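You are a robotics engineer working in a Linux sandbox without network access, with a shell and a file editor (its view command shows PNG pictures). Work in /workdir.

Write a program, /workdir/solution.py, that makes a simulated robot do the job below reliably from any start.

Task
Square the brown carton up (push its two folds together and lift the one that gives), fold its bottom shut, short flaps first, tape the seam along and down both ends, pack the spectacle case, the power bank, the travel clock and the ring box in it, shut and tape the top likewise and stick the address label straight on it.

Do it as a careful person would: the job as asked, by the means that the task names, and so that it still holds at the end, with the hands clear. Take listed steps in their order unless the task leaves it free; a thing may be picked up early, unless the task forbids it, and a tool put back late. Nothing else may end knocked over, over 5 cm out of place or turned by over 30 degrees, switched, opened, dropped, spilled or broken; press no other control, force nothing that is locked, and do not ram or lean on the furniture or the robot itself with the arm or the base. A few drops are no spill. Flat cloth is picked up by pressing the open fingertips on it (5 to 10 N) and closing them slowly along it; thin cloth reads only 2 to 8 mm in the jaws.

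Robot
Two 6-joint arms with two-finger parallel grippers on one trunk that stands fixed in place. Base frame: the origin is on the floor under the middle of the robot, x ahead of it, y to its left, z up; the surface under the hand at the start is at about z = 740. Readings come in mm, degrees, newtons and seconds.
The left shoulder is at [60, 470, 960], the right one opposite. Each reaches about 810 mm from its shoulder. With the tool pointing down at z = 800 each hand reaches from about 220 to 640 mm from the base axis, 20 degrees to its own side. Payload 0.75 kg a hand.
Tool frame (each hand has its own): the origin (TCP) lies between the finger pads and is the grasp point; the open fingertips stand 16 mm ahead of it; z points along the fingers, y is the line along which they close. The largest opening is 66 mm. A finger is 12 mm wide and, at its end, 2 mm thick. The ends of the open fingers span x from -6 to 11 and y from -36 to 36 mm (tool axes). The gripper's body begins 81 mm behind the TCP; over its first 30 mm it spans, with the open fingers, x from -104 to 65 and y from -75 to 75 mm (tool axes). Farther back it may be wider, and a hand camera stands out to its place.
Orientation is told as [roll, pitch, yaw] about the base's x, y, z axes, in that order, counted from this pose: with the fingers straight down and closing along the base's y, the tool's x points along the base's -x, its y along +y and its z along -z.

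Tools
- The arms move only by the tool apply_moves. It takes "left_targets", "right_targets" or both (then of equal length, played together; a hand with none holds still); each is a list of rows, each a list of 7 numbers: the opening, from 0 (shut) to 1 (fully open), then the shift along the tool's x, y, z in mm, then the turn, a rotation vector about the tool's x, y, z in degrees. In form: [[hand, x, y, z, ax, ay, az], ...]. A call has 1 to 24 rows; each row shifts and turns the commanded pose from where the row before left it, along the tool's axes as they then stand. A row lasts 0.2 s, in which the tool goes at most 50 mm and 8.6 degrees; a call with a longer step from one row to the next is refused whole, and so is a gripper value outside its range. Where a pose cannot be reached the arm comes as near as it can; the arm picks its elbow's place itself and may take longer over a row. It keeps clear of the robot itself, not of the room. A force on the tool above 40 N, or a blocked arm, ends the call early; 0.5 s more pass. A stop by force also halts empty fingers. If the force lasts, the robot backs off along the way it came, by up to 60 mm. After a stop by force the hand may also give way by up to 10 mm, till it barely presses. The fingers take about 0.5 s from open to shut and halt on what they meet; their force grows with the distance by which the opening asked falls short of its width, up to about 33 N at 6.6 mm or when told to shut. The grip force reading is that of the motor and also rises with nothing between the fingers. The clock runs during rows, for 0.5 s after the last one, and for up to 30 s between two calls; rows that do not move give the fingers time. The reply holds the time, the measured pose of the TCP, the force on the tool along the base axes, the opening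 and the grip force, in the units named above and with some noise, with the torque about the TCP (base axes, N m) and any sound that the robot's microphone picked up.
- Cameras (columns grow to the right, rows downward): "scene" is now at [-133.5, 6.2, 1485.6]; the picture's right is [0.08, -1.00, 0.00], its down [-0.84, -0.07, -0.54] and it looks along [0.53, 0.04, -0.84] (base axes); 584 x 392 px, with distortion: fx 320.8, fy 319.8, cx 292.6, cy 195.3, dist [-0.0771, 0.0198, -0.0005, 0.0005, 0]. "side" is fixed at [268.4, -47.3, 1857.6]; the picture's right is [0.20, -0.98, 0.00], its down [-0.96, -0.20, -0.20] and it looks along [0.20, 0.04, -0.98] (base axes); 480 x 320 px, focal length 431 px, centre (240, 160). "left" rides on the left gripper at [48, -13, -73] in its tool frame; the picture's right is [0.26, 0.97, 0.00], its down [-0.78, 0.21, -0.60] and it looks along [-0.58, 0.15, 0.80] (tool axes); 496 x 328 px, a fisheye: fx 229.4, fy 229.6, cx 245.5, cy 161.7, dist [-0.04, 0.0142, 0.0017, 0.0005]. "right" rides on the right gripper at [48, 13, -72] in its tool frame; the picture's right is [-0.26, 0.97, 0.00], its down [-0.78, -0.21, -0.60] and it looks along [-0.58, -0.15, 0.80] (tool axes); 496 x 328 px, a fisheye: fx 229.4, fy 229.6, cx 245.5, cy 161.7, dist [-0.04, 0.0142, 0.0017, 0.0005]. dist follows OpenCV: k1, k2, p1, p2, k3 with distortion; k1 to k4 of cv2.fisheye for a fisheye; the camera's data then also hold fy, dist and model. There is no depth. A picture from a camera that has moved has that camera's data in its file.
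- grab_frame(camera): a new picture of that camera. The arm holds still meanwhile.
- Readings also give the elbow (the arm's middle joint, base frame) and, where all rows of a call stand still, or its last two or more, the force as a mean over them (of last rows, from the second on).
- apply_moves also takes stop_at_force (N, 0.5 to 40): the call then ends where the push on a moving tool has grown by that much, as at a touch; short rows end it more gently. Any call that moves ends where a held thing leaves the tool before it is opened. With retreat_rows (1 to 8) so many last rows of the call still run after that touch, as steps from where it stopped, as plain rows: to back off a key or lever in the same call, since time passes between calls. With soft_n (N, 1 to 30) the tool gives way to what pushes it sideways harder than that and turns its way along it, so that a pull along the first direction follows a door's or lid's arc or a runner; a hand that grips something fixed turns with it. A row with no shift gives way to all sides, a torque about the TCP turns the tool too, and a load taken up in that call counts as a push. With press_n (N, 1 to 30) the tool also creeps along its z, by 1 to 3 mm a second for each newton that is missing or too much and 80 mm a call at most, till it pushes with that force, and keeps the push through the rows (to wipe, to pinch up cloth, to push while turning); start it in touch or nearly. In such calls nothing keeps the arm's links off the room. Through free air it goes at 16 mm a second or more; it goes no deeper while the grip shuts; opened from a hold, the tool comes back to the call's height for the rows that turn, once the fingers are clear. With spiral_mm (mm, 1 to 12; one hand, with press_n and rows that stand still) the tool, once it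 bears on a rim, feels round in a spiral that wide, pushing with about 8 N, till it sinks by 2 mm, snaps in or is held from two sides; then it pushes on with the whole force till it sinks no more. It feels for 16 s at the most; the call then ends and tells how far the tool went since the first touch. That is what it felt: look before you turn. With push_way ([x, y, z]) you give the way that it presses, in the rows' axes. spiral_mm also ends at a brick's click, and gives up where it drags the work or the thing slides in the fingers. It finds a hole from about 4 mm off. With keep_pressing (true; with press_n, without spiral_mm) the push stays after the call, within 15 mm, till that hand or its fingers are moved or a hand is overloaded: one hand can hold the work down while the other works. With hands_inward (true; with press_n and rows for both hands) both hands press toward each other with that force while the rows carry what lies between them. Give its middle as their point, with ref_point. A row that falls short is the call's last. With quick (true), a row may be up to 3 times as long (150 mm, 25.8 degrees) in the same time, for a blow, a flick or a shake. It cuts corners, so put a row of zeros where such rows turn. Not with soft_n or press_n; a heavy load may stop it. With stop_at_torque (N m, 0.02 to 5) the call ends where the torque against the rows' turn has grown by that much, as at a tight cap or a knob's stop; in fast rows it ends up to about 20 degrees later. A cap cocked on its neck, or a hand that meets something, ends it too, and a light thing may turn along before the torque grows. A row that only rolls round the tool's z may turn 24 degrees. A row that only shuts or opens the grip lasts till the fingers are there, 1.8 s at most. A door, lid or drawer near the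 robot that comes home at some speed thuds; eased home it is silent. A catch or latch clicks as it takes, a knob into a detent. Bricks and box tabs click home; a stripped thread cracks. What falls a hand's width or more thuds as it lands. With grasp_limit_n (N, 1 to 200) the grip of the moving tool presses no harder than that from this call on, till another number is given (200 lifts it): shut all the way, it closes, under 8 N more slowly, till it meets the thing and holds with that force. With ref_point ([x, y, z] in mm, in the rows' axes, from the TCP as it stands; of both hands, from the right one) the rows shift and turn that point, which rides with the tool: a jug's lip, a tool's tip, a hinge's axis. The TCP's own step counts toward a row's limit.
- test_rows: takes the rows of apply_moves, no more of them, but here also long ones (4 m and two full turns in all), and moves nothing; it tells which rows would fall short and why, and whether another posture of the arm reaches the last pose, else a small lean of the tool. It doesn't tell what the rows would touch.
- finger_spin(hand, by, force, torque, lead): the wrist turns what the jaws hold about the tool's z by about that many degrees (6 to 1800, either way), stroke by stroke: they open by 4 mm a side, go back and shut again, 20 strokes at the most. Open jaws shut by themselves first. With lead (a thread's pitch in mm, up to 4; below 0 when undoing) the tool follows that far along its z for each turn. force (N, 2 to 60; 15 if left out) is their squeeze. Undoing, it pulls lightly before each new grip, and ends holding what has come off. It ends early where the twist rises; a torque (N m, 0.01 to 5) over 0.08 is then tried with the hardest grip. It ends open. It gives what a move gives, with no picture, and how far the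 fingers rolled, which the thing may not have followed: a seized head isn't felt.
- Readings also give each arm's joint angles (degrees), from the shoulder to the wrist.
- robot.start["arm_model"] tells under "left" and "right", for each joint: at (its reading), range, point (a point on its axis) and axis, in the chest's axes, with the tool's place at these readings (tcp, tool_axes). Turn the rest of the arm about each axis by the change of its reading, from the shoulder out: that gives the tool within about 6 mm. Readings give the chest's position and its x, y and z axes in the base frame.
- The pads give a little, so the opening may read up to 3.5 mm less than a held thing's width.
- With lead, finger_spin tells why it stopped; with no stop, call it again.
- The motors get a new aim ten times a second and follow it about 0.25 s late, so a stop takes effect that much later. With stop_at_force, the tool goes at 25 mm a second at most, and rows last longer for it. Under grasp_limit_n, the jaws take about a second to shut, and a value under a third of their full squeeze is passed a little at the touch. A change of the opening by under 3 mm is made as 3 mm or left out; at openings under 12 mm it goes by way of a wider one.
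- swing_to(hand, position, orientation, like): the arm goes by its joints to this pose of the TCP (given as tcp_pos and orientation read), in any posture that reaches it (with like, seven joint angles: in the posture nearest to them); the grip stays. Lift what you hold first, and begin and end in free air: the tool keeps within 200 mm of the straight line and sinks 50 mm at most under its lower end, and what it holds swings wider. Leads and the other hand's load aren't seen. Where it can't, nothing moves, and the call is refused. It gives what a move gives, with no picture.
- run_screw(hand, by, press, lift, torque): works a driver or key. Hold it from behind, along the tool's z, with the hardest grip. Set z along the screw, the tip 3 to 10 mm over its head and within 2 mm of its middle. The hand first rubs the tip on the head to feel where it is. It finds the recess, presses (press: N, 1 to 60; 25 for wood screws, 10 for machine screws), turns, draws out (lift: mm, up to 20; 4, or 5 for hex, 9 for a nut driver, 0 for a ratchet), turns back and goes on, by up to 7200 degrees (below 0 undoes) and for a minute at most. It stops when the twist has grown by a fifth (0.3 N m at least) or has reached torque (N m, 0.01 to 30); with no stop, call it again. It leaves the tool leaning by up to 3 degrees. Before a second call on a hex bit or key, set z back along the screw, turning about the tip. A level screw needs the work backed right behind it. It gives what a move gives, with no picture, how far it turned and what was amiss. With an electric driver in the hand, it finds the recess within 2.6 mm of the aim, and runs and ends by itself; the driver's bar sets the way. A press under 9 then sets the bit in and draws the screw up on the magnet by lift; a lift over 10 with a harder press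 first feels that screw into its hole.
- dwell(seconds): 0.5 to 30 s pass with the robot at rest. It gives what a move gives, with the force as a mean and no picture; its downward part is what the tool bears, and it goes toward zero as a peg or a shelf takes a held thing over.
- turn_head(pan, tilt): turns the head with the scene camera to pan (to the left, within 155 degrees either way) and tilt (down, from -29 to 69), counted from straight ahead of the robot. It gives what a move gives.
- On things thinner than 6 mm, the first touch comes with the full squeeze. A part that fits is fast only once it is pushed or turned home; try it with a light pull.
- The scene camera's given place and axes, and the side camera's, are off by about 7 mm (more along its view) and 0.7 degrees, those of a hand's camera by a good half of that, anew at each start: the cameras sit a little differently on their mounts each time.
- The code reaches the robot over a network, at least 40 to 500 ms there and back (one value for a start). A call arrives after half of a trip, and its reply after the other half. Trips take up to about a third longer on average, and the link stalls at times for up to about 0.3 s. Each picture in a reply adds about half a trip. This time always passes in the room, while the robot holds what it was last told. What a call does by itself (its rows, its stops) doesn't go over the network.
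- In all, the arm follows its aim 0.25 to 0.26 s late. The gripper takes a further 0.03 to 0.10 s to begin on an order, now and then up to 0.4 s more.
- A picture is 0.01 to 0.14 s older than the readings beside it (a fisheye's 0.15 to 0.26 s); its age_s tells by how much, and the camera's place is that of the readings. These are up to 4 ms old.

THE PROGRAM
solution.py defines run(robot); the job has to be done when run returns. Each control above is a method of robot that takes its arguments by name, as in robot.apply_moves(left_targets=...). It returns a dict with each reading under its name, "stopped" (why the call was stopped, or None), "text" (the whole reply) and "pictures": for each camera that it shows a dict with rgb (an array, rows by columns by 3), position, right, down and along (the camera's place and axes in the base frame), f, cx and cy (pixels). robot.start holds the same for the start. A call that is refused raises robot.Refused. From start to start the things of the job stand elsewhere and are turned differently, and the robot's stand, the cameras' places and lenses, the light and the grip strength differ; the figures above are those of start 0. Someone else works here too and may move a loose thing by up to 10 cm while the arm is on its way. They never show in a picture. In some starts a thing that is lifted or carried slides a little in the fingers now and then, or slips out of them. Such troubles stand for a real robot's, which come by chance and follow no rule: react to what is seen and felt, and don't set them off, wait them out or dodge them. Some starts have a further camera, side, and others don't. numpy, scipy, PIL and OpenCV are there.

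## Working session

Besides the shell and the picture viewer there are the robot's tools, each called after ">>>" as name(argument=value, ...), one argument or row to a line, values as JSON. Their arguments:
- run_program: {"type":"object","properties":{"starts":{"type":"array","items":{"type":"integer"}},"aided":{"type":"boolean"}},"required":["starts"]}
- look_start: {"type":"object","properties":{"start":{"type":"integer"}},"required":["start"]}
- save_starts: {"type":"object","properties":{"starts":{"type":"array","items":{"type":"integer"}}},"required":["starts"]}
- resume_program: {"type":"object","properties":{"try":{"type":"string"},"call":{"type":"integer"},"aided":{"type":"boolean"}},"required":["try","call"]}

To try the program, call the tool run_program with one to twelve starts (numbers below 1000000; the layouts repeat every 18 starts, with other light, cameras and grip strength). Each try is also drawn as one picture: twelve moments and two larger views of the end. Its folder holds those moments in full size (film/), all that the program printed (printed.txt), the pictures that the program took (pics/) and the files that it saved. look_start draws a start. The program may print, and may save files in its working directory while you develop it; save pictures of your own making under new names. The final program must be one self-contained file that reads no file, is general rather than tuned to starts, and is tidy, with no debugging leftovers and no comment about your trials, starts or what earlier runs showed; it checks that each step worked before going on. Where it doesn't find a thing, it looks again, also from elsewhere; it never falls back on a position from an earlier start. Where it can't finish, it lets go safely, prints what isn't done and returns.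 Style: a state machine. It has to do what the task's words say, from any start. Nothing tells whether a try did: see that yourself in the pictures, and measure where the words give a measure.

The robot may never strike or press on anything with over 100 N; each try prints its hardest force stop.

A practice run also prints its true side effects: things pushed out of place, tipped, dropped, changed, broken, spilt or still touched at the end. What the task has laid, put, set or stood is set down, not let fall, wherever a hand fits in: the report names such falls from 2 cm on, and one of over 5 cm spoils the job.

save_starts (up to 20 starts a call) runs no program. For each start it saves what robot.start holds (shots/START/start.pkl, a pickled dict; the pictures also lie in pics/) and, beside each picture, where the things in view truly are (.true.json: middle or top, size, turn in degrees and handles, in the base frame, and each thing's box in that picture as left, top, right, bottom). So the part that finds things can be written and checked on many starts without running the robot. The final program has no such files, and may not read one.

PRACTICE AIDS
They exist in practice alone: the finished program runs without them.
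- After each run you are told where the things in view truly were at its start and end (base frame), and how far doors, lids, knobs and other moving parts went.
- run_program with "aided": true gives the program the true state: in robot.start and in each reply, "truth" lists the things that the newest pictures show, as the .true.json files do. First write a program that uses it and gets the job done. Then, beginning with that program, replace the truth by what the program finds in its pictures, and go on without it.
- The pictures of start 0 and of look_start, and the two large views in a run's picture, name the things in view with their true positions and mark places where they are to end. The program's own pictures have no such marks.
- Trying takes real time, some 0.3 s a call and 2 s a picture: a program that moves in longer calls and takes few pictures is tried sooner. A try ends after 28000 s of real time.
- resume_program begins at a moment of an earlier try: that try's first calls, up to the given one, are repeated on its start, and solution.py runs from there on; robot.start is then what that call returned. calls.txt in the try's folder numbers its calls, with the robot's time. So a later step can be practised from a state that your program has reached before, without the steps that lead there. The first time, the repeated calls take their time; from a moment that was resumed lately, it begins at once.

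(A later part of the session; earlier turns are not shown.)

View /workdir/v/tape102_0.png

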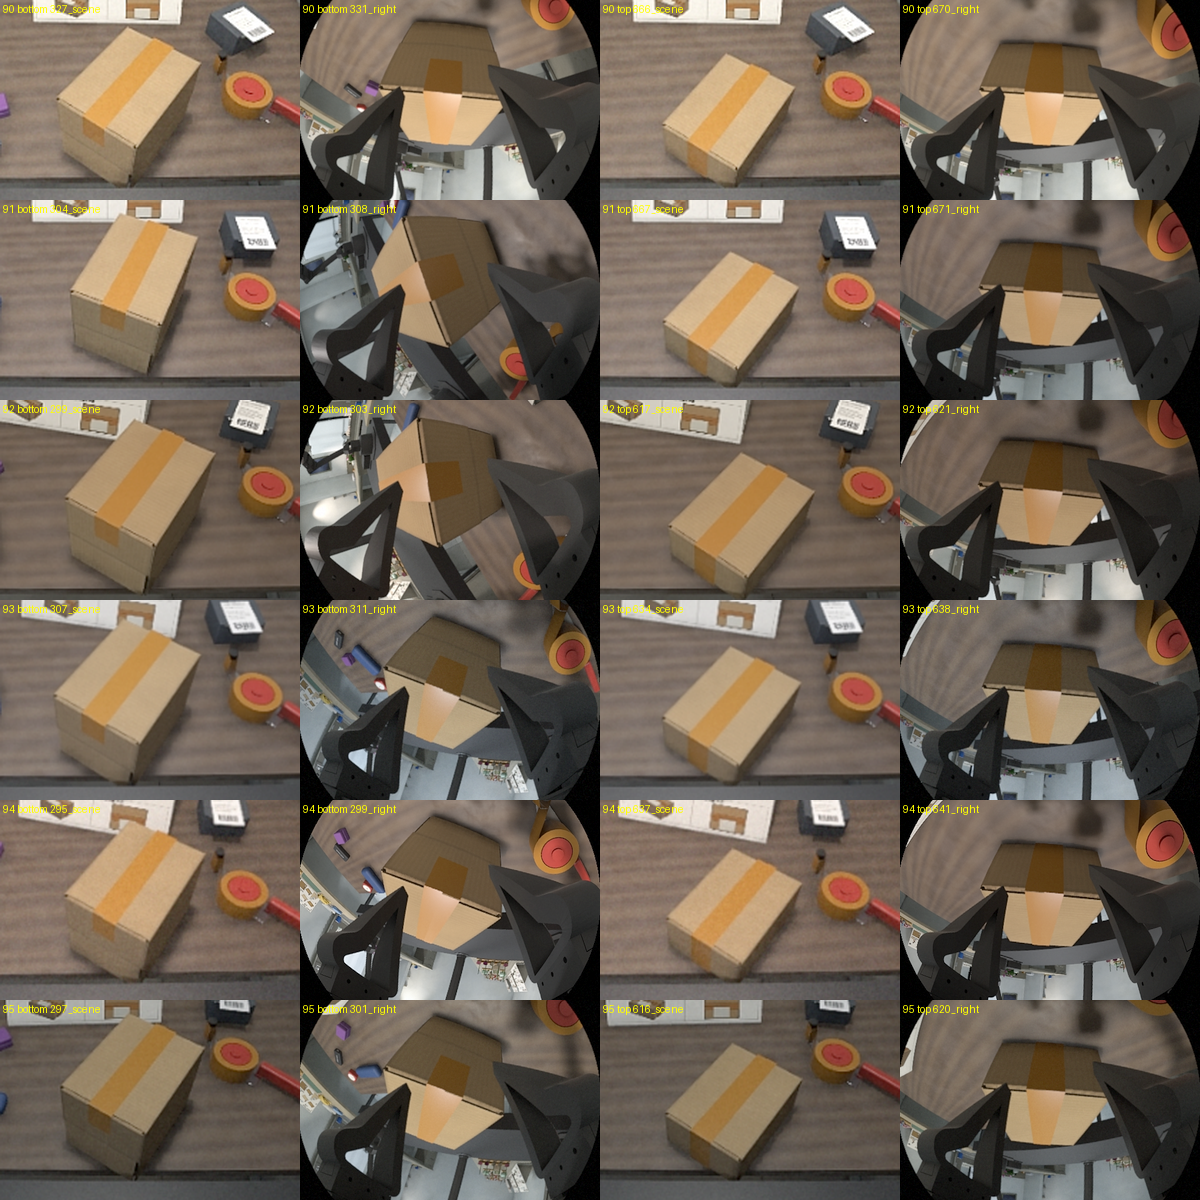

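View /workdir/v/tape102_1.png

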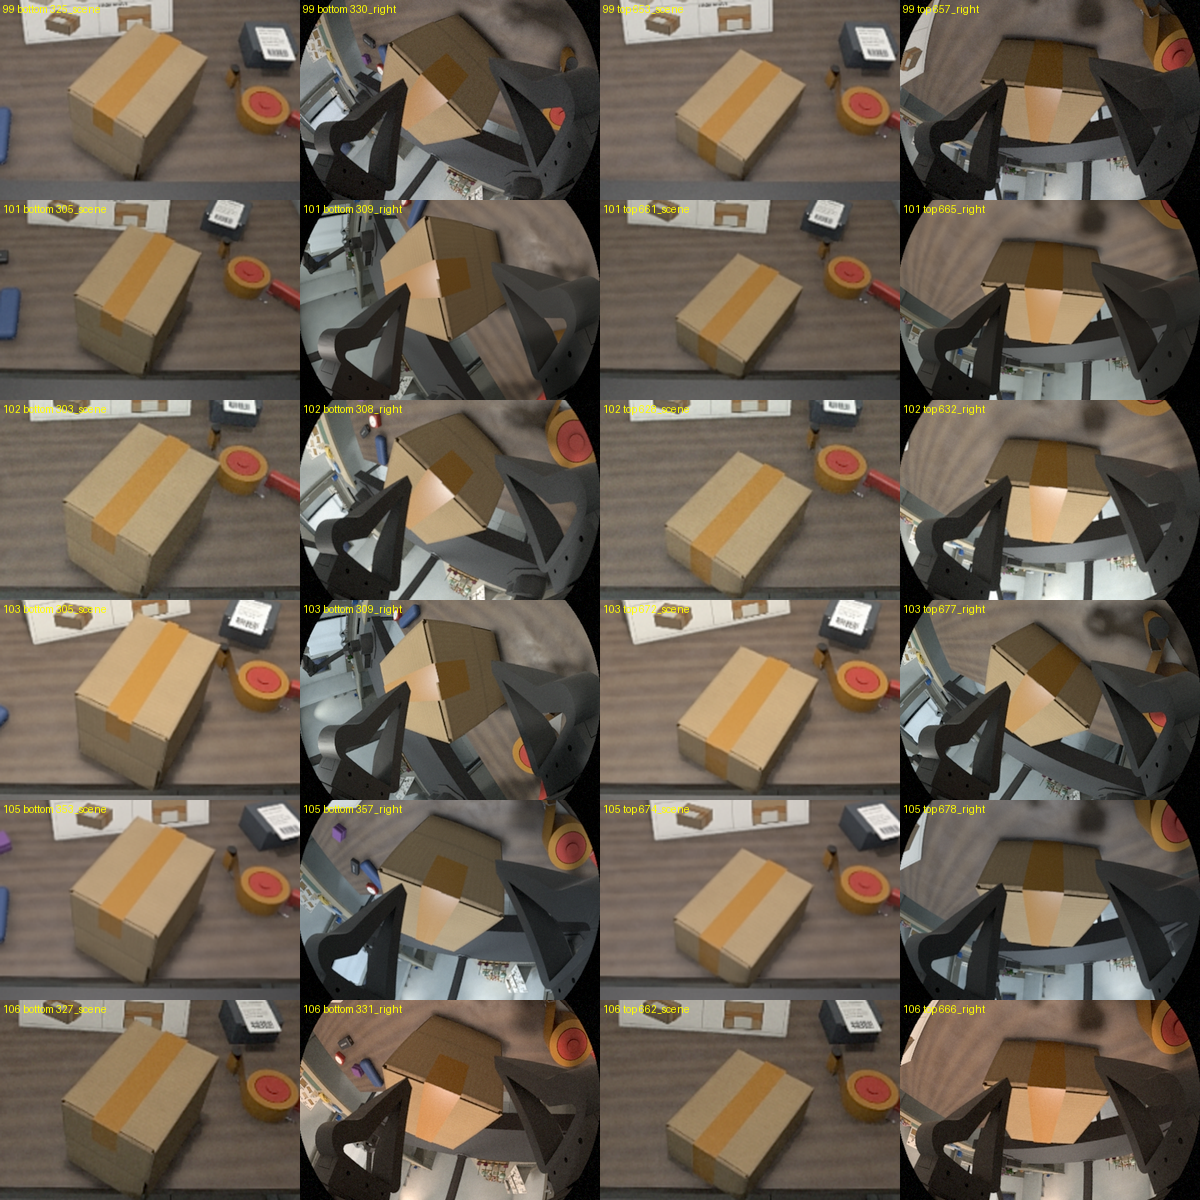

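```bash
cd /workdir; md5sum solution.py; grep -n -i -E "#.*(trial|earlier|debug|todo|run [0-9]|start [0-9])|open\(|pickle|truth|sleep" solution.py; grep -n "print(" solution.py; sed -n 1,22p solution.py
```

```text
1834ebe56b4ce68265400888caa88a99  solution.py
957:    def footprint(self):
1736:        return see_good(self.body, self.good, picture, carton.footprint()) is not None
2061:        picture, area = body.look("scene"), ON_TABLE & ~self.carton.footprint()
2155:            print("%s: %s" % (state, trouble))
2161:        print("while letting go: %s" % trouble)
2162:    print("not done: " + ", ".join(job.undone) if job.undone else "all done")
"""Squares a flat carton up, shuts and tapes its bottom, packs it, shuts and tapes its top and labels it.

Lengths are in mm, angles in degrees and forces in N; a pose is a 4 x 4 matrix in the base frame.
The state machine is the class Job at the end of the file.
"""
import collections
import math
import re

import cv2
import numpy as np
from scipy.spatial.transform import Rotation

# ---- Geometry and kinematics ----

X, Y, Z = np.eye(3)
TABLE = 740.0
DOWN = np.diag([-1.0, 1.0, -1.0])
SIDE = {"left": 1.0, "right": -1.0}


def vec(*v):
```

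>>> run_program(
  starts=[114,115,116,118,122,125,5003,20417,77140,310021,654322,999998],
)

```text
start 114: the program ran to its end; ended at 1423 s after 645 calls; force stops 8, the hardest at 40 N; side effects: none; picture: runs/106_start114/film.png
truly, at the start (base frame, mm): spectacle case middle [370.0, 235.0, 757.0], turned -2.0 degrees; brown carton inside top [400.0, 45.0, 828.0], turned -90.0 degrees; power bank middle [542.0, 338.0, 751.0], turned -18.0 degrees; travel clock middle [447.0, 411.0, 753.0], turned -180.0 degrees; ring box middle [301.0, 352.0, 757.0], turned -109.0 degrees; address label middle [605.0, -410.0, 815.0], turned -90.0 degrees; brown carton back bottom flap middle [351.0, -125.0, 752.0], turned to 0.0 degrees (shut 90.0, open 0.0); brown carton front bottom flap middle [351.0, 45.0, 742.0], turned to 0.0 degrees (shut 90.0, open 0.0); brown carton back wall middle [445.0, -125.0, 752.0], turned to 178.0 degrees (shut 90.0, open 0.0); brown carton left bottom flap middle [355.0, 80.0, 749.0], turned to 0.0 degrees (shut 90.0, open 0.0); brown carton left wall middle [445.0, 80.0, 749.0], turned to 2.0 degrees (shut 90.0, open 0.0); brown carton back top flap middle [539.0, -125.0, 752.0], turned to 0.0 degrees (shut 90.0, open 0.0); brown carton front top flap middle [539.0, 45.0, 742.0], turned to 0.0 degrees (shut 90.0, open 0.0); brown carton left top flap middle [535.0, 80.0, 749.0], turned to 0.0 degrees (shut 90.0, open 0.0); red tape gun middle [411.0, -396.0, 769.0], turned 45.0 degrees
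truly, at the end (base frame, mm): brown carton middle [373.0, -104.0, 792.0], turned 170.0 degrees; spectacle case middle [381.0, -20.0, 762.0], turned -102.0 degrees; brown carton inside top [389.0, -18.0, 748.0], turned 170.0 degrees; power bank middle [542.0, 338.0, 751.0], turned -18.0 degrees; travel clock middle [447.0, 411.0, 753.0], turned -180.0 degrees; ring box middle [301.0, 352.0, 757.0], turned -109.0 degrees; address label middle [605.0, -410.0, 815.0], turned -90.0 degrees
truly, parts that move: brown carton back bottom flap turns from 90 (shut) to 0 (open) degrees: 0 at the start, 0 to 90.4 on the way, 89.9 at the end; brown carton front bottom flap turns from 90 (shut) to 0 (open) degrees: 0 at the start, 0 to 90.4 on the way, 89.9 at the end; brown carton back wall turns from 90 (shut) to 0 (open) degrees: 178 at the start, 45 to 178 on the way, 90 at the end; brown carton left bottom flap turns from 90 (shut) to 0 (open) degrees: 0 at the start, -0.7 to 147.4 on the way, 89.7 at the end; brown carton left wall turns from 90 (shut) to 0 (open) degrees: 2 at the start, 2 to 135 on the way, 90 at the end; brown carton back top flap turns from 90 (shut) to 0 (open) degrees: 0 at the start, -1.6 to 1.4 on the way, -0.3 at the end; brown carton front top flap turns from 90 (shut) to 0 (open) degrees: 0 at the start, 0 to 2.1 on the way, 0.6 at the end; brown carton left top flap turns from 90 (shut) to 0 (open) degrees: 0 at the start, 0 to 0 on the way, 0 at the end
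tape: the roller did not meet the wall
check_tape: the tape does not lie all along the seam and down both ends
take_good: an arm was stopped
take_good: an arm was stopped
take_good: an arm was stopped
take_good: an arm was stopped
not done: pack the power bank, pack the travel clock, pack the ring box, fold the top shut, tape the top, stick the label on straight

start 115: the program ran to its end; ended at 1807 s after 663 calls; force stops 0; side effects: none; picture: runs/106_start115/film.png
truly, at the start (base frame, mm): brown carton middle [445.0, 45.0, 742.0], turned -90.0 degrees; spectacle case middle [370.0, 235.0, 757.0], turned -2.0 degrees; brown carton inside top [400.0, 45.0, 828.0], turned -90.0 degrees; power bank middle [552.0, 326.0, 751.0], turned 63.0 degrees; travel clock middle [378.0, 314.0, 753.0], turned -169.0 degrees; ring box middle [449.0, 408.0, 757.0], turned -55.0 degrees; address label middle [605.0, -410.0, 815.0], turned -90.0 degrees; brown carton back bottom flap middle [351.0, -125.0, 752.0], turned to 0.0 degrees (shut 90.0, open 0.0); brown carton left bottom flap middle [355.0, 80.0, 749.0], turned to 0.0 degrees (shut 90.0, open 0.0); brown carton left wall middle [445.0, 80.0, 749.0], turned to 2.0 degrees (shut 90.0, open 0.0); brown carton front bottom flap middle [351.0, 45.0, 742.0], turned to 0.0 degrees (shut 90.0, open 0.0); brown carton left top flap middle [535.0, 80.0, 749.0], turned to 0.0 degrees (shut 90.0, open 0.0); brown carton back wall middle [445.0, -125.0, 752.0], turned to 178.0 degrees (shut 90.0, open 0.0); brown carton front top flap middle [539.0, 45.0, 742.0], turned to 0.0 degrees (shut 90.0, open 0.0); brown carton back top flap middle [539.0, -125.0, 752.0], turned to 0.0 degrees (shut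 90.0, open 0.0)
truly, at the end (base frame, mm): brown carton middle [315.0, -165.0, 792.0], turned 145.0 degrees; spectacle case middle [357.0, -91.0, 762.0], turned -126.0 degrees; brown carton inside top [365.0, -94.0, 748.0], turned 145.0 degrees; power bank middle [419.0, -131.0, 758.0], turned -36.0 degrees; travel clock middle [308.0, -49.0, 760.0], turned -36.0 degrees; ring box middle [362.0, -90.0, 796.0], turned -125.0 degrees; address label middle [337.0, -127.0, 845.0], turned -126.0 degrees
truly, parts that move: brown carton back bottom flap turns from 90 (shut) to 0 (open) degrees: 0 at the start, 0 to 90.3 on the way, 90 at the end; brown carton left bottom flap turns from 90 (shut) to 0 (open) degrees: 0 at the start, -0.8 to 148.8 on the way, 89.7 at the end; brown carton left wall turns from 90 (shut) to 0 (open) degrees: 2 at the start, 2 to 135 on the way, 89.3 at the end; brown carton front bottom flap turns from 90 (shut) to 0 (open) degrees: 0 at the start, 0 to 90.3 on the way, 90 at the end; brown carton left top flap turns from 90 (shut) to 0 (open) degrees: 0 at the start, -0.3 to 143.7 on the way, 89.7 at the end; brown carton back wall turns from 90 (shut) to 0 (open) degrees: 178 at the start, 45 to 178 on the way, 90.7 at the end; brown carton front top flap turns from 90 (shut) to 0 (open) degrees: 0 at the start, 0 to 90.3 on the way, 89.9 at the end; brown carton back top flap turns from 90 (shut) to 0 (open) degrees: 0 at the start, -1.6 to 90.3 on the way, 90 at the end
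all done

start 116: the program ran to its end; ended at 1457 s after 664 calls; force stops 0; side effects: none; picture: runs/106_start116/film.png
truly, at the start (base frame, mm): spectacle case middle [420.0, 237.0, 757.0], turned -177.0 degrees; brown carton inside top [400.0, 45.0, 828.0], turned -90.0 degrees; power bank middle [536.0, 343.0, 751.0], turned -146.0 degrees; travel clock middle [435.0, 325.0, 753.0], turned 49.0 degrees; ring box middle [555.0, 246.0, 757.0], turned 29.0 degrees; address label middle [605.0, -410.0, 815.0], turned -90.0 degrees; brown carton back bottom flap middle [351.0, -125.0, 752.0], turned to 0.0 degrees (shut 90.0, open 0.0); brown carton front bottom flap middle [351.0, 45.0, 742.0], turned to 0.0 degrees (shut 90.0, open 0.0); brown carton back wall middle [445.0, -125.0, 752.0], turned to 178.0 degrees (shut 90.0, open 0.0); brown carton left bottom flap middle [355.0, 80.0, 749.0], turned to 0.0 degrees (shut 90.0, open 0.0); brown carton left wall middle [445.0, 80.0, 749.0], turned to 2.0 degrees (shut 90.0, open 0.0); brown carton back top flap middle [539.0, -125.0, 752.0], turned to 0.0 degrees (shut 90.0, open 0.0); brown carton left top flap middle [535.0, 80.0, 749.0], turned to 0.0 degrees (shut 90.0, open 0.0); brown carton front top flap middle [539.0, 45.0, 742.0], turned to 0.0 degrees (shut 90.0, open 0.0); red tape gun middle [411.0, -396.0, 769.0], turned 45.0 degrees
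truly, at the end (base frame, mm): brown carton middle [317.0, -155.0, 792.0], turned 145.0 degrees; spectacle case middle [358.0, -81.0, 762.0], turned -125.0 degrees; brown carton inside top [367.0, -84.0, 748.0], turned 145.0 degrees; power bank middle [420.0, -122.0, 758.0], turned 144.0 degrees; travel clock middle [307.0, -44.0, 760.0], turned 143.0 degrees; ring box middle [362.0, -82.0, 796.0], turned -36.0 degrees; address label middle [337.0, -118.0, 845.0], turned -126.0 degrees
truly, parts that move: brown carton back bottom flap turns from 90 (shut) to 0 (open) degrees: 0 at the start, 0 to 90.3 on the way, 90 at the end; brown carton front bottom flap turns from 90 (shut) to 0 (open) degrees: 0 at the start, 0 to 90.3 on the way, 90 at the end; brown carton back wall turns from 90 (shut) to 0 (open) degrees: 178 at the start, 45 to 178 on the way, 90.8 at the end; brown carton left bottom flap turns from 90 (shut) to 0 (open) degrees: 0 at the start, -1.1 to 148.2 on the way, 89.7 at the end; brown carton left wall turns from 90 (shut) to 0 (open) degrees: 2 at the start, 2 to 135 on the way, 89.2 at the end; brown carton back top flap turns from 90 (shut) to 0 (open) degrees: 0 at the start, -0.3 to 90.3 on the way, 90 at the end; brown carton left top flap turns from 90 (shut) to 0 (open) degrees: 0 at the start, -0.6 to 143.7 on the way, 89.9 at the end; brown carton front top flap turns from 90 (shut) to 0 (open) degrees: 0 at the start, -0.2 to 90.3 on the way, 90.2 at the end
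all done

start 118: the program ran to its end; ended at 1418 s after 624 calls; force stops 0; side effects: none; picture: runs/106_start118/film.png
truly, at the start (base frame, mm): brown carton middle [445.0, 45.0, 742.0], turned -90.0 degrees; spectacle case middle [487.0, 369.0, 757.0], turned -67.0 degrees; brown carton inside top [400.0, 45.0, 828.0], turned -90.0 degrees; power bank middle [599.0, 281.0, 751.0], turned -61.0 degrees; travel clock middle [296.0, 381.0, 753.0], turned -83.0 degrees; ring box middle [384.0, 406.0, 757.0], turned -53.0 degrees; address label middle [605.0, -410.0, 815.0], turned -90.0 degrees; brown carton back bottom flap middle [351.0, -125.0, 752.0], turned to 0.0 degrees (shut 90.0, open 0.0); brown carton front bottom flap middle [351.0, 45.0, 742.0], turned to 0.0 degrees (shut 90.0, open 0.0); brown carton left bottom flap middle [355.0, 80.0, 749.0], turned to 0.0 degrees (shut 90.0, open 0.0); brown carton back wall middle [445.0, -125.0, 752.0], turned to 178.0 degrees (shut 90.0, open 0.0); brown carton left wall middle [445.0, 80.0, 749.0], turned to 2.0 degrees (shut 90.0, open 0.0); brown carton left top flap middle [535.0, 80.0, 749.0], turned to 0.0 degrees (shut 90.0, open 0.0); brown carton back top flap middle [539.0, -125.0, 752.0], turned to 0.0 degrees (shut 90.0, open 0.0); brown carton front top flap middle [539.0, 45.0, 742.0], turned to 0.0 degrees (shut 90.0, open 0.0); red tape gun middle [411.0, -396.0, 769.0], turned 45.0 degrees
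truly, at the end (base frame, mm): brown carton middle [306.0, -156.0, 792.0], turned 142.0 degrees; spectacle case middle [351.0, -83.0, 762.0], turned -128.0 degrees; brown carton inside top [360.0, -88.0, 748.0], turned 142.0 degrees; power bank middle [412.0, -127.0, 758.0], turned -39.0 degrees; travel clock middle [304.0, -43.0, 760.0], turned -39.0 degrees; ring box middle [357.0, -84.0, 796.0], turned -128.0 degrees; address label middle [330.0, -125.0, 845.0], turned -128.0 degrees
truly, parts that move: brown carton back bottom flap turns from 90 (shut) to 0 (open) degrees: 0 at the start, 0 to 90.3 on the way, 90 at the end; brown carton front bottom flap turns from 90 (shut) to 0 (open) degrees: 0 at the start, 0 to 90.3 on the way, 90 at the end; brown carton left bottom flap turns from 90 (shut) to 0 (open) degrees: 0 at the start, -0.6 to 148 on the way, 89.7 at the end; brown carton back wall turns from 90 (shut) to 0 (open) degrees: 178 at the start, 45.2 to 178 on the way, 90.6 at the end; brown carton left wall turns from 90 (shut) to 0 (open) degrees: 2 at the start, 2 to 134.8 on the way, 89.4 at the end; brown carton left top flap turns from 90 (shut) to 0 (open) degrees: 0 at the start, -0.4 to 143.7 on the way, 89.9 at the end; brown carton back top flap turns from 90 (shut) to 0 (open) degrees: 0 at the start, -0.2 to 90.3 on the way, 90.1 at the end; brown carton front top flap turns from 90 (shut) to 0 (open) degrees: 0 at the start, 0 to 90.3 on the way, 90.2 at the end
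all done

start 122: the program ran to its end; ended at 1557 s after 657 calls; force stops 0; side effects: none; picture: runs/106_start122/film.png
truly, at the start (base frame, mm): brown carton middle [445.0, 45.0, 742.0], turned -90.0 degrees; spectacle case middle [370.0, 235.0, 757.0], turned -2.0 degrees; brown carton inside top [400.0, 45.0, 828.0], turned -90.0 degrees; power bank middle [605.0, 264.0, 751.0], turned -1.0 degrees; travel clock middle [286.0, 392.0, 753.0], turned -46.0 degrees; ring box middle [425.0, 414.0, 757.0], turned 133.0 degrees; address label middle [605.0, -410.0, 815.0], turned -90.0 degrees; brown carton back bottom flap middle [351.0, -125.0, 752.0], turned to 0.0 degrees (shut 90.0, open 0.0); brown carton front bottom flap middle [351.0, 45.0, 742.0], turned to 0.0 degrees (shut 90.0, open 0.0); brown carton left bottom flap middle [355.0, 80.0, 749.0], turned to 0.0 degrees (shut 90.0, open 0.0); brown carton back wall middle [445.0, -125.0, 752.0], turned to 178.0 degrees (shut 90.0, open 0.0); brown carton left wall middle [445.0, 80.0, 749.0], turned to 2.0 degrees (shut 90.0, open 0.0); brown carton back top flap middle [539.0, -125.0, 752.0], turned to 0.0 degrees (shut 90.0, open 0.0); brown carton front top flap middle [539.0, 45.0, 742.0], turned to 0.0 degrees (shut 90.0, open 0.0); brown carton left top flap middle [535.0, 80.0, 749.0], turned to 0.0 degrees (shut 90.0, open 0.0); red tape gun middle [411.0, -396.0, 769.0], turned 45.0 degrees
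truly, at the end (base frame, mm): brown carton middle [299.0, -165.0, 792.0], turned 142.0 degrees; spectacle case middle [346.0, -89.0, 762.0], turned -129.0 degrees; brown carton inside top [352.0, -96.0, 748.0], turned 142.0 degrees; power bank middle [408.0, -132.0, 758.0], turned -39.0 degrees; travel clock middle [297.0, -48.0, 760.0], turned -39.0 degrees; ring box middle [350.0, -91.0, 796.0], turned 52.0 degrees; address label middle [320.0, -128.0, 845.0], turned -128.0 degrees
truly, parts that move: brown carton back bottom flap turns from 90 (shut) to 0 (open) degrees: 0 at the start, 0 to 90.3 on the way, 90 at the end; brown carton front bottom flap turns from 90 (shut) to 0 (open) degrees: 0 at the start, 0 to 90.3 on the way, 90 at the end; brown carton left bottom flap turns from 90 (shut) to 0 (open) degrees: 0 at the start, -1 to 148.2 on the way, 89.7 at the end; brown carton back wall turns from 90 (shut) to 0 (open) degrees: 178 at the start, 45 to 178 on the way, 90.7 at the end; brown carton left wall turns from 90 (shut) to 0 (open) degrees: 2 at the start, 2 to 135 on the way, 89.3 at the end; brown carton back top flap turns from 90 (shut) to 0 (open) degrees: 0 at the start, -2.3 to 90.3 on the way, 90 at the end; brown carton front top flap turns from 90 (shut) to 0 (open) degrees: 0 at the start, -0.1 to 90.3 on the way, 90 at the end; brown carton left top flap turns from 90 (shut) to 0 (open) degrees: 0 at the start, -0.6 to 143.7 on the way, 89.8 at the end
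take_gun: an arm was stopped
all done

start 125: the program ran to its end; ended at 1495 s after 645 calls; force stops 0; side effects: none; picture: runs/106_start125/film.png
truly, at the start (base frame, mm): brown carton middle [445.0, 45.0, 742.0], turned -90.0 degrees; spectacle case middle [370.0, 235.0, 757.0], turned -2.0 degrees; brown carton inside top [400.0, 45.0, 828.0], turned -90.0 degrees; power bank middle [424.0, 414.0, 751.0], turned -122.0 degrees; travel clock middle [289.0, 417.0, 753.0], turned -5.0 degrees; ring box middle [535.0, 246.0, 757.0], turned 152.0 degrees; address label middle [605.0, -410.0, 815.0], turned -90.0 degrees; brown carton back bottom flap middle [351.0, -125.0, 752.0], turned to 0.0 degrees (shut 90.0, open 0.0); brown carton back wall middle [445.0, -125.0, 752.0], turned to 178.0 degrees (shut 90.0, open 0.0); brown carton front bottom flap middle [351.0, 45.0, 742.0], turned to 0.0 degrees (shut 90.0, open 0.0); brown carton left bottom flap middle [355.0, 80.0, 749.0], turned to 0.0 degrees (shut 90.0, open 0.0); brown carton back top flap middle [539.0, -125.0, 752.0], turned to 0.0 degrees (shut 90.0, open 0.0); brown carton left wall middle [445.0, 80.0, 749.0], turned to 2.0 degrees (shut 90.0, open 0.0); brown carton front top flap middle [539.0, 45.0, 742.0], turned to 0.0 degrees (shut 90.0, open 0.0); brown carton left top flap middle [535.0, 80.0, 749.0], turned to 0.0 degrees (shut 90.0, open 0.0); red tape gun middle [411.0, -396.0, 769.0], turned 45.0 degrees
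truly, at the end (base frame, mm): brown carton middle [309.0, -158.0, 792.0], turned 141.0 degrees; spectacle case middle [358.0, -84.0, 762.0], turned -128.0 degrees; brown carton inside top [363.0, -90.0, 748.0], turned 141.0 degrees; power bank middle [419.0, -130.0, 758.0], turned 142.0 degrees; travel clock middle [311.0, -45.0, 760.0], turned 52.0 degrees; ring box middle [362.0, -90.0, 796.0], turned 50.0 degrees; address label middle [328.0, -119.0, 845.0], turned -129.0 degrees
truly, parts that move: brown carton back bottom flap turns from 90 (shut) to 0 (open) degrees: 0 at the start, 0 to 90.3 on the way, 90 at the end; brown carton back wall turns from 90 (shut) to 0 (open) degrees: 178 at the start, 45 to 178 on the way, 89.9 at the end; brown carton front bottom flap turns from 90 (shut) to 0 (open) degrees: 0 at the start, 0 to 90.3 on the way, 90 at the end; brown carton left bottom flap turns from 90 (shut) to 0 (open) degrees: 0 at the start, -0.6 to 148.4 on the way, 89.7 at the end; brown carton back top flap turns from 90 (shut) to 0 (open) degrees: 0 at the start, -0.2 to 90.3 on the way, 90 at the end; brown carton left wall turns from 90 (shut) to 0 (open) degrees: 2 at the start, 2 to 135 on the way, 90.1 at the end; brown carton front top flap turns from 90 (shut) to 0 (open) degrees: 0 at the start, 0 to 90.3 on the way, 90.2 at the end; brown carton left top flap turns from 90 (shut) to 0 (open) degrees: 0 at the start, -1.6 to 143.8 on the way, 89.9 at the end
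all done

start 5003: the program ran to its end; ended at 602 s after 279 calls; force stops 4, the hardest at 40 N; side effects: none; picture: runs/106_start5003/film.png
truly, at the start (base frame, mm): brown carton middle [445.0, 45.0, 742.0], turned -90.0 degrees; spectacle case middle [370.0, 235.0, 757.0], turned -2.0 degrees; brown carton inside top [400.0, 45.0, 828.0], turned -90.0 degrees; power bank middle [424.0, 414.0, 751.0], turned -122.0 degrees; travel clock middle [289.0, 417.0, 753.0], turned -5.0 degrees; ring box middle [535.0, 246.0, 757.0], turned 152.0 degrees; address label middle [605.0, -410.0, 815.0], turned -90.0 degrees; brown carton back bottom flap middle [351.0, -125.0, 752.0], turned to 0.0 degrees (shut 90.0, open 0.0); brown carton left wall middle [445.0, 80.0, 749.0], turned to 2.0 degrees (shut 90.0, open 0.0); brown carton left top flap middle [535.0, 80.0, 749.0], turned to 0.0 degrees (shut 90.0, open 0.0); brown carton front bottom flap middle [351.0, 45.0, 742.0], turned to 0.0 degrees (shut 90.0, open 0.0); brown carton left bottom flap middle [355.0, 80.0, 749.0], turned to 0.0 degrees (shut 90.0, open 0.0); brown carton back wall middle [445.0, -125.0, 752.0], turned to 178.0 degrees (shut 90.0, open 0.0); brown carton front top flap middle [539.0, 45.0, 742.0], turned to 0.0 degrees (shut 90.0, open 0.0); brown carton back top flap middle [539.0, -125.0, 752.0], turned to 0.0 degrees (shut 90.0, open 0.0); red tape gun middle [411.0, -396.0, 769.0], turned 45.0 degrees
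truly, at the end (base frame, mm): brown carton middle [313.0, -153.0, 876.0], turned -36.0 degrees; spectacle case middle [370.0, 235.0, 757.0], turned -2.0 degrees; power bank middle [424.0, 414.0, 751.0], turned -122.0 degrees; travel clock middle [289.0, 417.0, 753.0], turned -5.0 degrees; ring box middle [535.0, 246.0, 757.0], turned 152.0 degrees; address label middle [605.0, -410.0, 815.0], turned -90.0 degrees
truly, parts that move: brown carton back bottom flap turns from 90 (shut) to 0 (open) degrees: 0 at the start, 0 to 90.3 on the way, 53.4 at the end; brown carton left wall turns from 90 (shut) to 0 (open) degrees: 2 at the start, 2 to 134.3 on the way, 88.4 at the end; brown carton left top flap turns from 90 (shut) to 0 (open) degrees: 0 at the start, 0 to 0 on the way, 0 at the end; brown carton front bottom flap turns from 90 (shut) to 0 (open) degrees: 0 at the start, 0 to 90.3 on the way, 53.4 at the end; brown carton left bottom flap turns from 90 (shut) to 0 (open) degrees: 0 at the start, -1.3 to 148.8 on the way, 90.7 at the end; brown carton back wall turns from 90 (shut) to 0 (open) degrees: 178 at the start, 45.7 to 178 on the way, 91.6 at the end; brown carton front top flap turns from 90 (shut) to 0 (open) degrees: 0 at the start, -1 to 0.9 on the way, 0.9 at the end; brown carton back top flap turns from 90 (shut) to 0 (open) degrees: 0 at the start, 0 to 2.7 on the way, 0.8 at the end
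tape: an arm was stopped
take_gun: an arm was stopped
take_gun: an arm was stopped
take_gun: an arm was stopped
take_gun: an arm was stopped
not done: tape the bottom, pack the spectacle case, pack the power bank, pack the travel clock, pack the ring box, fold the top shut, tape the top, stick the label on straight

start 20417: the program ran to its end; ended at 1602 s after 656 calls; force stops 0; side effects: none; picture: runs/106_start20417/film.png
truly, at the start (base frame, mm): spectacle case middle [405.0, 270.0, 757.0], turned -96.0 degrees; brown carton inside top [420.0, 17.0, 828.0], turned -99.0 degrees; power bank middle [525.0, 428.0, 751.0], turned -51.0 degrees; travel clock middle [404.0, 424.0, 753.0], turned -155.0 degrees; ring box middle [604.0, 244.0, 757.0], turned -149.0 degrees; address label middle [719.0, -375.0, 815.0], turned -99.0 degrees; brown carton back bottom flap middle [344.0, -143.0, 752.0], turned to 0.0 degrees (shut 90.0, open 0.0); brown carton back wall middle [436.0, -158.0, 752.0], turned to 178.0 degrees (shut 90.0, open 0.0); brown carton front bottom flap middle [371.0, 25.0, 742.0], turned to 0.0 degrees (shut 90.0, open 0.0); brown carton left bottom flap middle [381.0, 59.0, 749.0], turned to 0.0 degrees (shut 90.0, open 0.0); brown carton left wall middle [469.0, 45.0, 749.0], turned to 2.0 degrees (shut 90.0, open 0.0); brown carton back top flap middle [529.0, -173.0, 752.0], turned to 0.0 degrees (shut 90.0, open 0.0); brown carton front top flap middle [556.0, -5.0, 742.0], turned to 0.0 degrees (shut 90.0, open 0.0); brown carton left top flap middle [558.0, 30.0, 749.0], turned to 0.0 degrees (shut 90.0, open 0.0); red tape gun middle [504.0, -379.0, 769.0], turned 48.0 degrees
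truly, at the end (base frame, mm): brown carton middle [321.0, -165.0, 792.0], turned 145.0 degrees; spectacle case middle [362.0, -90.0, 762.0], turned -124.0 degrees; brown carton inside top [370.0, -94.0, 748.0], turned 145.0 degrees; power bank middle [426.0, -127.0, 758.0], turned 145.0 degrees; travel clock middle [311.0, -48.0, 760.0], turned -35.0 degrees; ring box middle [367.0, -88.0, 796.0], turned -125.0 degrees; address label middle [342.0, -130.0, 845.0], turned -125.0 degrees
truly, parts that move: brown carton back bottom flap turns from 90 (shut) to 0 (open) degrees: 0 at the start, 0 to 90.3 on the way, 90 at the end; brown carton back wall turns from 90 (shut) to 0 (open) degrees: 178 at the start, 47.1 to 178 on the way, 90.7 at the end; brown carton front bottom flap turns from 90 (shut) to 0 (open) degrees: 0 at the start, 0 to 90.3 on the way, 90 at the end; brown carton left bottom flap turns from 90 (shut) to 0 (open) degrees: 0 at the start, -0.9 to 150 on the way, 89.7 at the end; brown carton left wall turns from 90 (shut) to 0 (open) degrees: 2 at the start, 2 to 132.9 on the way, 89.3 at the end; brown carton back top flap turns from 90 (shut) to 0 (open) degrees: 0 at the start, -0.4 to 90.3 on the way, 90 at the end; brown carton front top flap turns from 90 (shut) to 0 (open) degrees: 0 at the start, 0 to 90.3 on the way, 90.1 at the end; brown carton left top flap turns from 90 (shut) to 0 (open) degrees: 0 at the start, -0.2 to 143.7 on the way, 89.9 at the end
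all done

start 77140: the program ran to its end; ended at 1447 s after 649 calls; force stops 0; side effects: none; picture: runs/106_start77140/film.png
truly, at the start (base frame, mm): brown carton middle [445.0, 45.0, 742.0], turned -90.0 degrees; spectacle case middle [487.0, 369.0, 757.0], turned -67.0 degrees; brown carton inside top [400.0, 45.0, 828.0], turned -90.0 degrees; power bank middle [599.0, 281.0, 751.0], turned -61.0 degrees; travel clock middle [296.0, 381.0, 753.0], turned -83.0 degrees; ring box middle [384.0, 406.0, 757.0], turned -53.0 degrees; address label middle [605.0, -410.0, 815.0], turned -90.0 degrees; brown carton front bottom flap middle [351.0, 45.0, 742.0], turned to 0.0 degrees (shut 90.0, open 0.0); brown carton back bottom flap middle [351.0, -125.0, 752.0], turned to 0.0 degrees (shut 90.0, open 0.0); brown carton left bottom flap middle [355.0, 80.0, 749.0], turned to 0.0 degrees (shut 90.0, open 0.0); brown carton left wall middle [445.0, 80.0, 749.0], turned to 2.0 degrees (shut 90.0, open 0.0); brown carton back wall middle [445.0, -125.0, 752.0], turned to 178.0 degrees (shut 90.0, open 0.0); brown carton front top flap middle [539.0, 45.0, 742.0], turned to 0.0 degrees (shut 90.0, open 0.0); brown carton left top flap middle [535.0, 80.0, 749.0], turned to 0.0 degrees (shut 90.0, open 0.0); brown carton back top flap middle [539.0, -125.0, 752.0], turned to 0.0 degrees (shut 90.0, open 0.0); red tape gun middle [411.0, -396.0, 769.0], turned 45.0 degrees
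truly, at the end (base frame, mm): brown carton middle [307.0, -165.0, 792.0], turned 142.0 degrees; spectacle case middle [356.0, -92.0, 760.0], turned -129.0 degrees; brown carton inside top [360.0, -97.0, 748.0], turned 142.0 degrees; power bank middle [417.0, -136.0, 758.0], turned -39.0 degrees; travel clock middle [304.0, -48.0, 760.0], turned -39.0 degrees; ring box middle [359.0, -92.0, 794.0], turned -129.0 degrees; address label middle [328.0, -133.0, 845.0], turned -129.0 degrees
truly, parts that move: brown carton front bottom flap turns from 90 (shut) to 0 (open) degrees: 0 at the start, 0 to 90.3 on the way, 90 at the end; brown carton back bottom flap turns from 90 (shut) to 0 (open) degrees: 0 at the start, 0 to 90.3 on the way, 90 at the end; brown carton left bottom flap turns from 90 (shut) to 0 (open) degrees: 0 at the start, -1.8 to 148.5 on the way, 89.7 at the end; brown carton left wall turns from 90 (shut) to 0 (open) degrees: 2 at the start, 2 to 135 on the way, 89.3 at the end; brown carton back wall turns from 90 (shut) to 0 (open) degrees: 178 at the start, 45 to 178 on the way, 90.7 at the end; brown carton front top flap turns from 90 (shut) to 0 (open) degrees: 0 at the start, 0 to 90.3 on the way, 90.1 at the end; brown carton left top flap turns from 90 (shut) to 0 (open) degrees: 0 at the start, -0.7 to 143.8 on the way, 89.9 at the end; brown carton back top flap turns from 90 (shut) to 0 (open) degrees: 0 at the start, -2.1 to 90.3 on the way, 90 at the end
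all done

start 310021: the program ran to its end; ended at 1428 s after 633 calls; force stops 0; side effects: none; picture: runs/106_start310021/film.png
truly, at the start (base frame, mm): brown carton middle [445.0, 45.0, 742.0], turned -90.0 degrees; spectacle case middle [370.0, 235.0, 757.0], turned -2.0 degrees; brown carton inside top [400.0, 45.0, 828.0], turned -90.0 degrees; power bank middle [552.0, 326.0, 751.0], turned 63.0 degrees; travel clock middle [378.0, 314.0, 753.0], turned -169.0 degrees; ring box middle [449.0, 408.0, 757.0], turned -55.0 degrees; address label middle [605.0, -410.0, 815.0], turned -90.0 degrees; brown carton back bottom flap middle [351.0, -125.0, 752.0], turned to 0.0 degrees (shut 90.0, open 0.0); brown carton back wall middle [445.0, -125.0, 752.0], turned to 178.0 degrees (shut 90.0, open 0.0); brown carton front bottom flap middle [351.0, 45.0, 742.0], turned to 0.0 degrees (shut 90.0, open 0.0); brown carton left bottom flap middle [355.0, 80.0, 749.0], turned to 0.0 degrees (shut 90.0, open 0.0); brown carton left wall middle [445.0, 80.0, 749.0], turned to 2.0 degrees (shut 90.0, open 0.0); brown carton back top flap middle [539.0, -125.0, 752.0], turned to 0.0 degrees (shut 90.0, open 0.0); brown carton front top flap middle [539.0, 45.0, 742.0], turned to 0.0 degrees (shut 90.0, open 0.0); brown carton left top flap middle [535.0, 80.0, 749.0], turned to 0.0 degrees (shut 90.0, open 0.0); red tape gun middle [411.0, -396.0, 769.0], turned 45.0 degrees
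truly, at the end (base frame, mm): brown carton middle [309.0, -159.0, 792.0], turned 143.0 degrees; spectacle case middle [352.0, -84.0, 762.0], turned 54.0 degrees; brown carton inside top [361.0, -89.0, 748.0], turned 143.0 degrees; power bank middle [414.0, -124.0, 758.0], turned -37.0 degrees; travel clock middle [303.0, -42.0, 760.0], turned -37.0 degrees; ring box middle [357.0, -82.0, 796.0], turned -126.0 degrees; address label middle [330.0, -121.0, 845.0], turned -127.0 degrees
truly, parts that move: brown carton back bottom flap turns from 90 (shut) to 0 (open) degrees: 0 at the start, 0 to 90.3 on the way, 90 at the end; brown carton back wall turns from 90 (shut) to 0 (open) degrees: 178 at the start, 45.1 to 178 on the way, 90.6 at the end; brown carton front bottom flap turns from 90 (shut) to 0 (open) degrees: 0 at the start, 0 to 90.3 on the way, 90 at the end; brown carton left bottom flap turns from 90 (shut) to 0 (open) degrees: 0 at the start, -0.1 to 148.2 on the way, 89.7 at the end; brown carton left wall turns from 90 (shut) to 0 (open) degrees: 2 at the start, 2 to 134.9 on the way, 89.4 at the end; brown carton back top flap turns from 90 (shut) to 0 (open) degrees: 0 at the start, -0.1 to 90.3 on the way, 90 at the end; brown carton front top flap turns from 90 (shut) to 0 (open) degrees: 0 at the start, 0 to 90.3 on the way, 90 at the end; brown carton left top flap turns from 90 (shut) to 0 (open) degrees: 0 at the start, -0.2 to 143.7 on the way, 89.7 at the end
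all done

start 654322: the program ran to its end; ended at 1412 s after 640 calls; force stops 0; side effects: none; picture: runs/106_start654322/film.png
truly, at the start (base frame, mm): brown carton middle [387.0, 34.0, 742.0], turned -78.0 degrees; spectacle case middle [345.0, 267.0, 757.0], turned -2.0 degrees; brown carton inside top [343.0, 24.0, 828.0], turned -78.0 degrees; power bank middle [529.0, 354.0, 751.0], turned -167.0 degrees; travel clock middle [312.0, 360.0, 753.0], turned 125.0 degrees; ring box middle [584.0, 262.0, 757.0], turned 163.0 degrees; address label middle [674.0, -356.0, 815.0], turned -95.0 degrees; brown carton front bottom flap middle [295.0, 13.0, 742.0], turned to 0.0 degrees (shut 90.0, open 0.0); brown carton left bottom flap middle [291.0, 49.0, 749.0], turned to 0.0 degrees (shut 90.0, open 0.0); brown carton back bottom flap middle [331.0, -152.0, 752.0], turned to 0.0 degrees (shut 90.0, open 0.0); brown carton left wall middle [379.0, 68.0, 749.0], turned to 2.0 degrees (shut 90.0, open 0.0); brown carton back wall middle [423.0, -132.0, 752.0], turned to 178.0 degrees (shut 90.0, open 0.0); brown carton front top flap middle [478.0, 54.0, 742.0], turned to 0.0 degrees (shut 90.0, open 0.0); brown carton left top flap middle [467.0, 87.0, 749.0], turned to 0.0 degrees (shut 90.0, open 0.0); brown carton back top flap middle [514.0, -112.0, 752.0], turned to 0.0 degrees (shut 90.0, open 0.0); red tape gun middle [402.0, -375.0, 769.0], turned 46.0 degrees
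truly, at the end (base frame, mm): brown carton middle [311.0, -158.0, 792.0], turned 143.0 degrees; spectacle case middle [357.0, -82.0, 762.0], turned -127.0 degrees; brown carton inside top [363.0, -88.0, 748.0], turned 143.0 degrees; power bank middle [418.0, -124.0, 758.0], turned 143.0 degrees; travel clock middle [306.0, -45.0, 760.0], turned -127.0 degrees; ring box middle [362.0, -82.0, 796.0], turned 144.0 degrees; address label middle [330.0, -122.0, 845.0], turned -127.0 degrees
truly, parts that move: brown carton front bottom flap turns from 90 (shut) to 0 (open) degrees: 0 at the start, 0 to 90.3 on the way, 90 at the end; brown carton left bottom flap turns from 90 (shut) to 0 (open) degrees: 0 at the start, -0.9 to 147.9 on the way, 89.7 at the end; brown carton back bottom flap turns from 90 (shut) to 0 (open) degrees: 0 at the start, 0 to 90.3 on the way, 90 at the end; brown carton left wall turns from 90 (shut) to 0 (open) degrees: 2 at the start, 2 to 134.8 on the way, 89.4 at the end; brown carton back wall turns from 90 (shut) to 0 (open) degrees: 178 at the start, 45.2 to 178 on the way, 90.6 at the end; brown carton front top flap turns from 90 (shut) to 0 (open) degrees: 0 at the start, -0.9 to 90.3 on the way, 90.2 at the end; brown carton left top flap turns from 90 (shut) to 0 (open) degrees: 0 at the start, -0.1 to 143.7 on the way, 89.9 at the end; brown carton back top flap turns from 90 (shut) to 0 (open) degrees: 0 at the start, -0.4 to 90.3 on the way, 89.9 at the end
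all done

start 999998: the program ran to its end; ended at 1464 s after 645 calls; force stops 0; side effects: none; picture: runs/106_start999998/film.png
truly, at the start (base frame, mm): brown carton middle [445.0, 45.0, 742.0], turned -90.0 degrees; spectacle case middle [420.0, 237.0, 757.0], turned -177.0 degrees; brown carton inside top [400.0, 45.0, 828.0], turned -90.0 degrees; power bank middle [536.0, 343.0, 751.0], turned -146.0 degrees; travel clock middle [435.0, 325.0, 753.0], turned 49.0 degrees; ring box middle [555.0, 246.0, 757.0], turned 29.0 degrees; address label middle [605.0, -410.0, 815.0], turned -90.0 degrees; brown carton back bottom flap middle [351.0, -125.0, 752.0], turned to 0.0 degrees (shut 90.0, open 0.0); brown carton back wall middle [445.0, -125.0, 752.0], turned to 178.0 degrees (shut 90.0, open 0.0); brown carton front bottom flap middle [351.0, 45.0, 742.0], turned to 0.0 degrees (shut 90.0, open 0.0); brown carton left bottom flap middle [355.0, 80.0, 749.0], turned to 0.0 degrees (shut 90.0, open 0.0); brown carton left wall middle [445.0, 80.0, 749.0], turned to 2.0 degrees (shut 90.0, open 0.0); brown carton back top flap middle [539.0, -125.0, 752.0], turned to 0.0 degrees (shut 90.0, open 0.0); brown carton front top flap middle [539.0, 45.0, 742.0], turned to 0.0 degrees (shut 90.0, open 0.0); brown carton left top flap middle [535.0, 80.0, 749.0], turned to 0.0 degrees (shut 90.0, open 0.0); red tape gun middle [411.0, -396.0, 769.0], turned 45.0 degrees
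truly, at the end (base frame, mm): brown carton middle [315.0, -154.0, 792.0], turned 144.0 degrees; spectacle case middle [356.0, -80.0, 762.0], turned 54.0 degrees; brown carton inside top [366.0, -84.0, 748.0], turned 144.0 degrees; power bank middle [416.0, -123.0, 758.0], turned 143.0 degrees; travel clock middle [309.0, -40.0, 760.0], turned 143.0 degrees; ring box middle [362.0, -79.0, 796.0], turned -36.0 degrees; address label middle [335.0, -118.0, 845.0], turned -127.0 degrees
truly, parts that move: brown carton back bottom flap turns from 90 (shut) to 0 (open) degrees: 0 at the start, 0 to 90.4 on the way, 90 at the end; brown carton back wall turns from 90 (shut) to 0 (open) degrees: 178 at the start, 45 to 178 on the way, 90.7 at the end; brown carton front bottom flap turns from 90 (shut) to 0 (open) degrees: 0 at the start, 0 to 90.4 on the way, 90 at the end; brown carton left bottom flap turns from 90 (shut) to 0 (open) degrees: 0 at the start, -0.8 to 148.6 on the way, 89.7 at the end; brown carton left wall turns from 90 (shut) to 0 (open) degrees: 2 at the start, 2 to 135 on the way, 89.3 at the end; brown carton back top flap turns from 90 (shut) to 0 (open) degrees: 0 at the start, -0.4 to 90.3 on the way, 90 at the end; brown carton front top flap turns from 90 (shut) to 0 (open) degrees: 0 at the start, 0 to 90.3 on the way, 90.1 at the end; brown carton left top flap turns from 90 (shut) to 0 (open) degrees: 0 at the start, -0.5 to 143.7 on the way, 89.9 at the end
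all done
```

```bash
cd /workdir
cat > seq.py <<'E'
import glob,os,sys
d='runs/'+sys.argv[1];a,b=int(sys.argv[2]),int(sys.argv[3])
pics=sorted(os.path.basename(f)[:-4] for f in glob.glob(d+'/pics/*.png') if not os.path.basename(f).startswith('000'))
calls=[l.split() for l in open(d+'/calls.txt')]
g=[c for c in calls if c[3]=='grab_frame']
name={c[0]:p for c,p in zip(g,pics)}
print(' '.join(f"{c[0]}:{float(c[1]):.0f}:{name.get(c[0]) or c[3][:2]}" for c in calls if a<=int(c[0])<=b and (len(sys.argv)<5 or c[0] in name)))
E
python3 seq.py 106_start5003 190 279; python3 seq.py 106_start114 190 645 p
```

```text
190:446:ap 191:448:ap 192:449:ap 193:451:ap 194:452:ap 195:454:ap 196:455:ap 197:457:ap 198:458:ap 199:460:ap 200:461:ap 201:462:ap 202:473:dw 203:475:ap 204:477:ap 205:482:ap 206:482:241_scene 207:483:242_scene 208:489:ap 209:490:ap 210:492:ap 211:493:dw 212:493:247_right 213:495:ap 214:496:dw 215:496:250_right 216:499:ap 217:500:ap 218:501:ap 219:502:ap 220:505:ap 221:507:ap 222:510:ap 223:511:dw 224:511:260_right 225:514:ap 226:515:ap 227:516:ap 228:522:ap 229:523:sw 230:524:sw 231:524:267_scene 232:524:268_scene 233:528:ap 234:529:dw 235:529:271_right 236:533:ap 237:536:ap 238:537:ap 239:538:ap 240:541:ap 241:542:sw 242:543:sw 243:543:279_scene 244:543:280_scene 245:547:ap 246:548:dw 247:548:283_right 248:552:ap 249:555:ap 250:556:ap 251:558:ap 252:561:ap 253:562:sw 254:562:sw 255:562:291_scene 256:563:292_scene 257:566:ap 258:568:dw 259:568:295_right 260:572:ap 261:574:ap 262:576:ap 263:577:ap 264:580:ap 265:580:sw 266:581:sw 267:581:303_scene 268:582:304_scene 269:585:ap 270:586:dw 271:587:307_right 272:590:ap 273:593:ap 274:594:ap 275:596:ap 276:598:ap 277:601:ap 278:602:sw 279:602:sw
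191:444:222_scene 192:444:223_scene 197:454:228_right 200:458:231_right 208:471:240_right 214:487:246_right 216:492:248_scene 260:608:295_right 269:633:305_scene 270:633:306_scene 275:643:311_right 278:646:314_right 285:659:321_right 291:674:328_right 293:679:330_scene 339:797:379_right 349:822:389_scene 350:823:390_scene 353:825:393_scene 356:833:396_scene 368:858:408_scene 372:869:412_scene 384:893:424_scene 388:905:428_scene 401:930:441_scene 402:931:442_scene 407:941:447_right 410:944:450_right 418:957:458_right 424:973:464_right 426:979:466_scene 470:1091:512_right 480:1117:522_scene 481:1118:523_scene 485:1127:527_right 490:1143:532_scene 503:1170:545_scene 509:1187:551_scene 533:1237:575_scene 534:1237:576_scene 535:1237:577_scene 536:1238:578_scene 541:1248:583_left 544:1252:586_left 557:1279:599_left 558:1279:600_scene 571:1307:613_scene 572:1307:614_scene 573:1307:615_scene 577:1315:619_left 580:1319:622_left 592:1341:634_scene 593:1341:635_scene 594:1342:636_scene 598:1349:640_left 601:1353:643_left 610:1369:652_scene 611:1369:653_scene 612:1370:654_scene 616:1377:658_left 619:1381:661_left 627:1394:669_scene 628:1394:670_scene 629:1394:671_scene 633:1402:675_left 636:1406:678_left
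```

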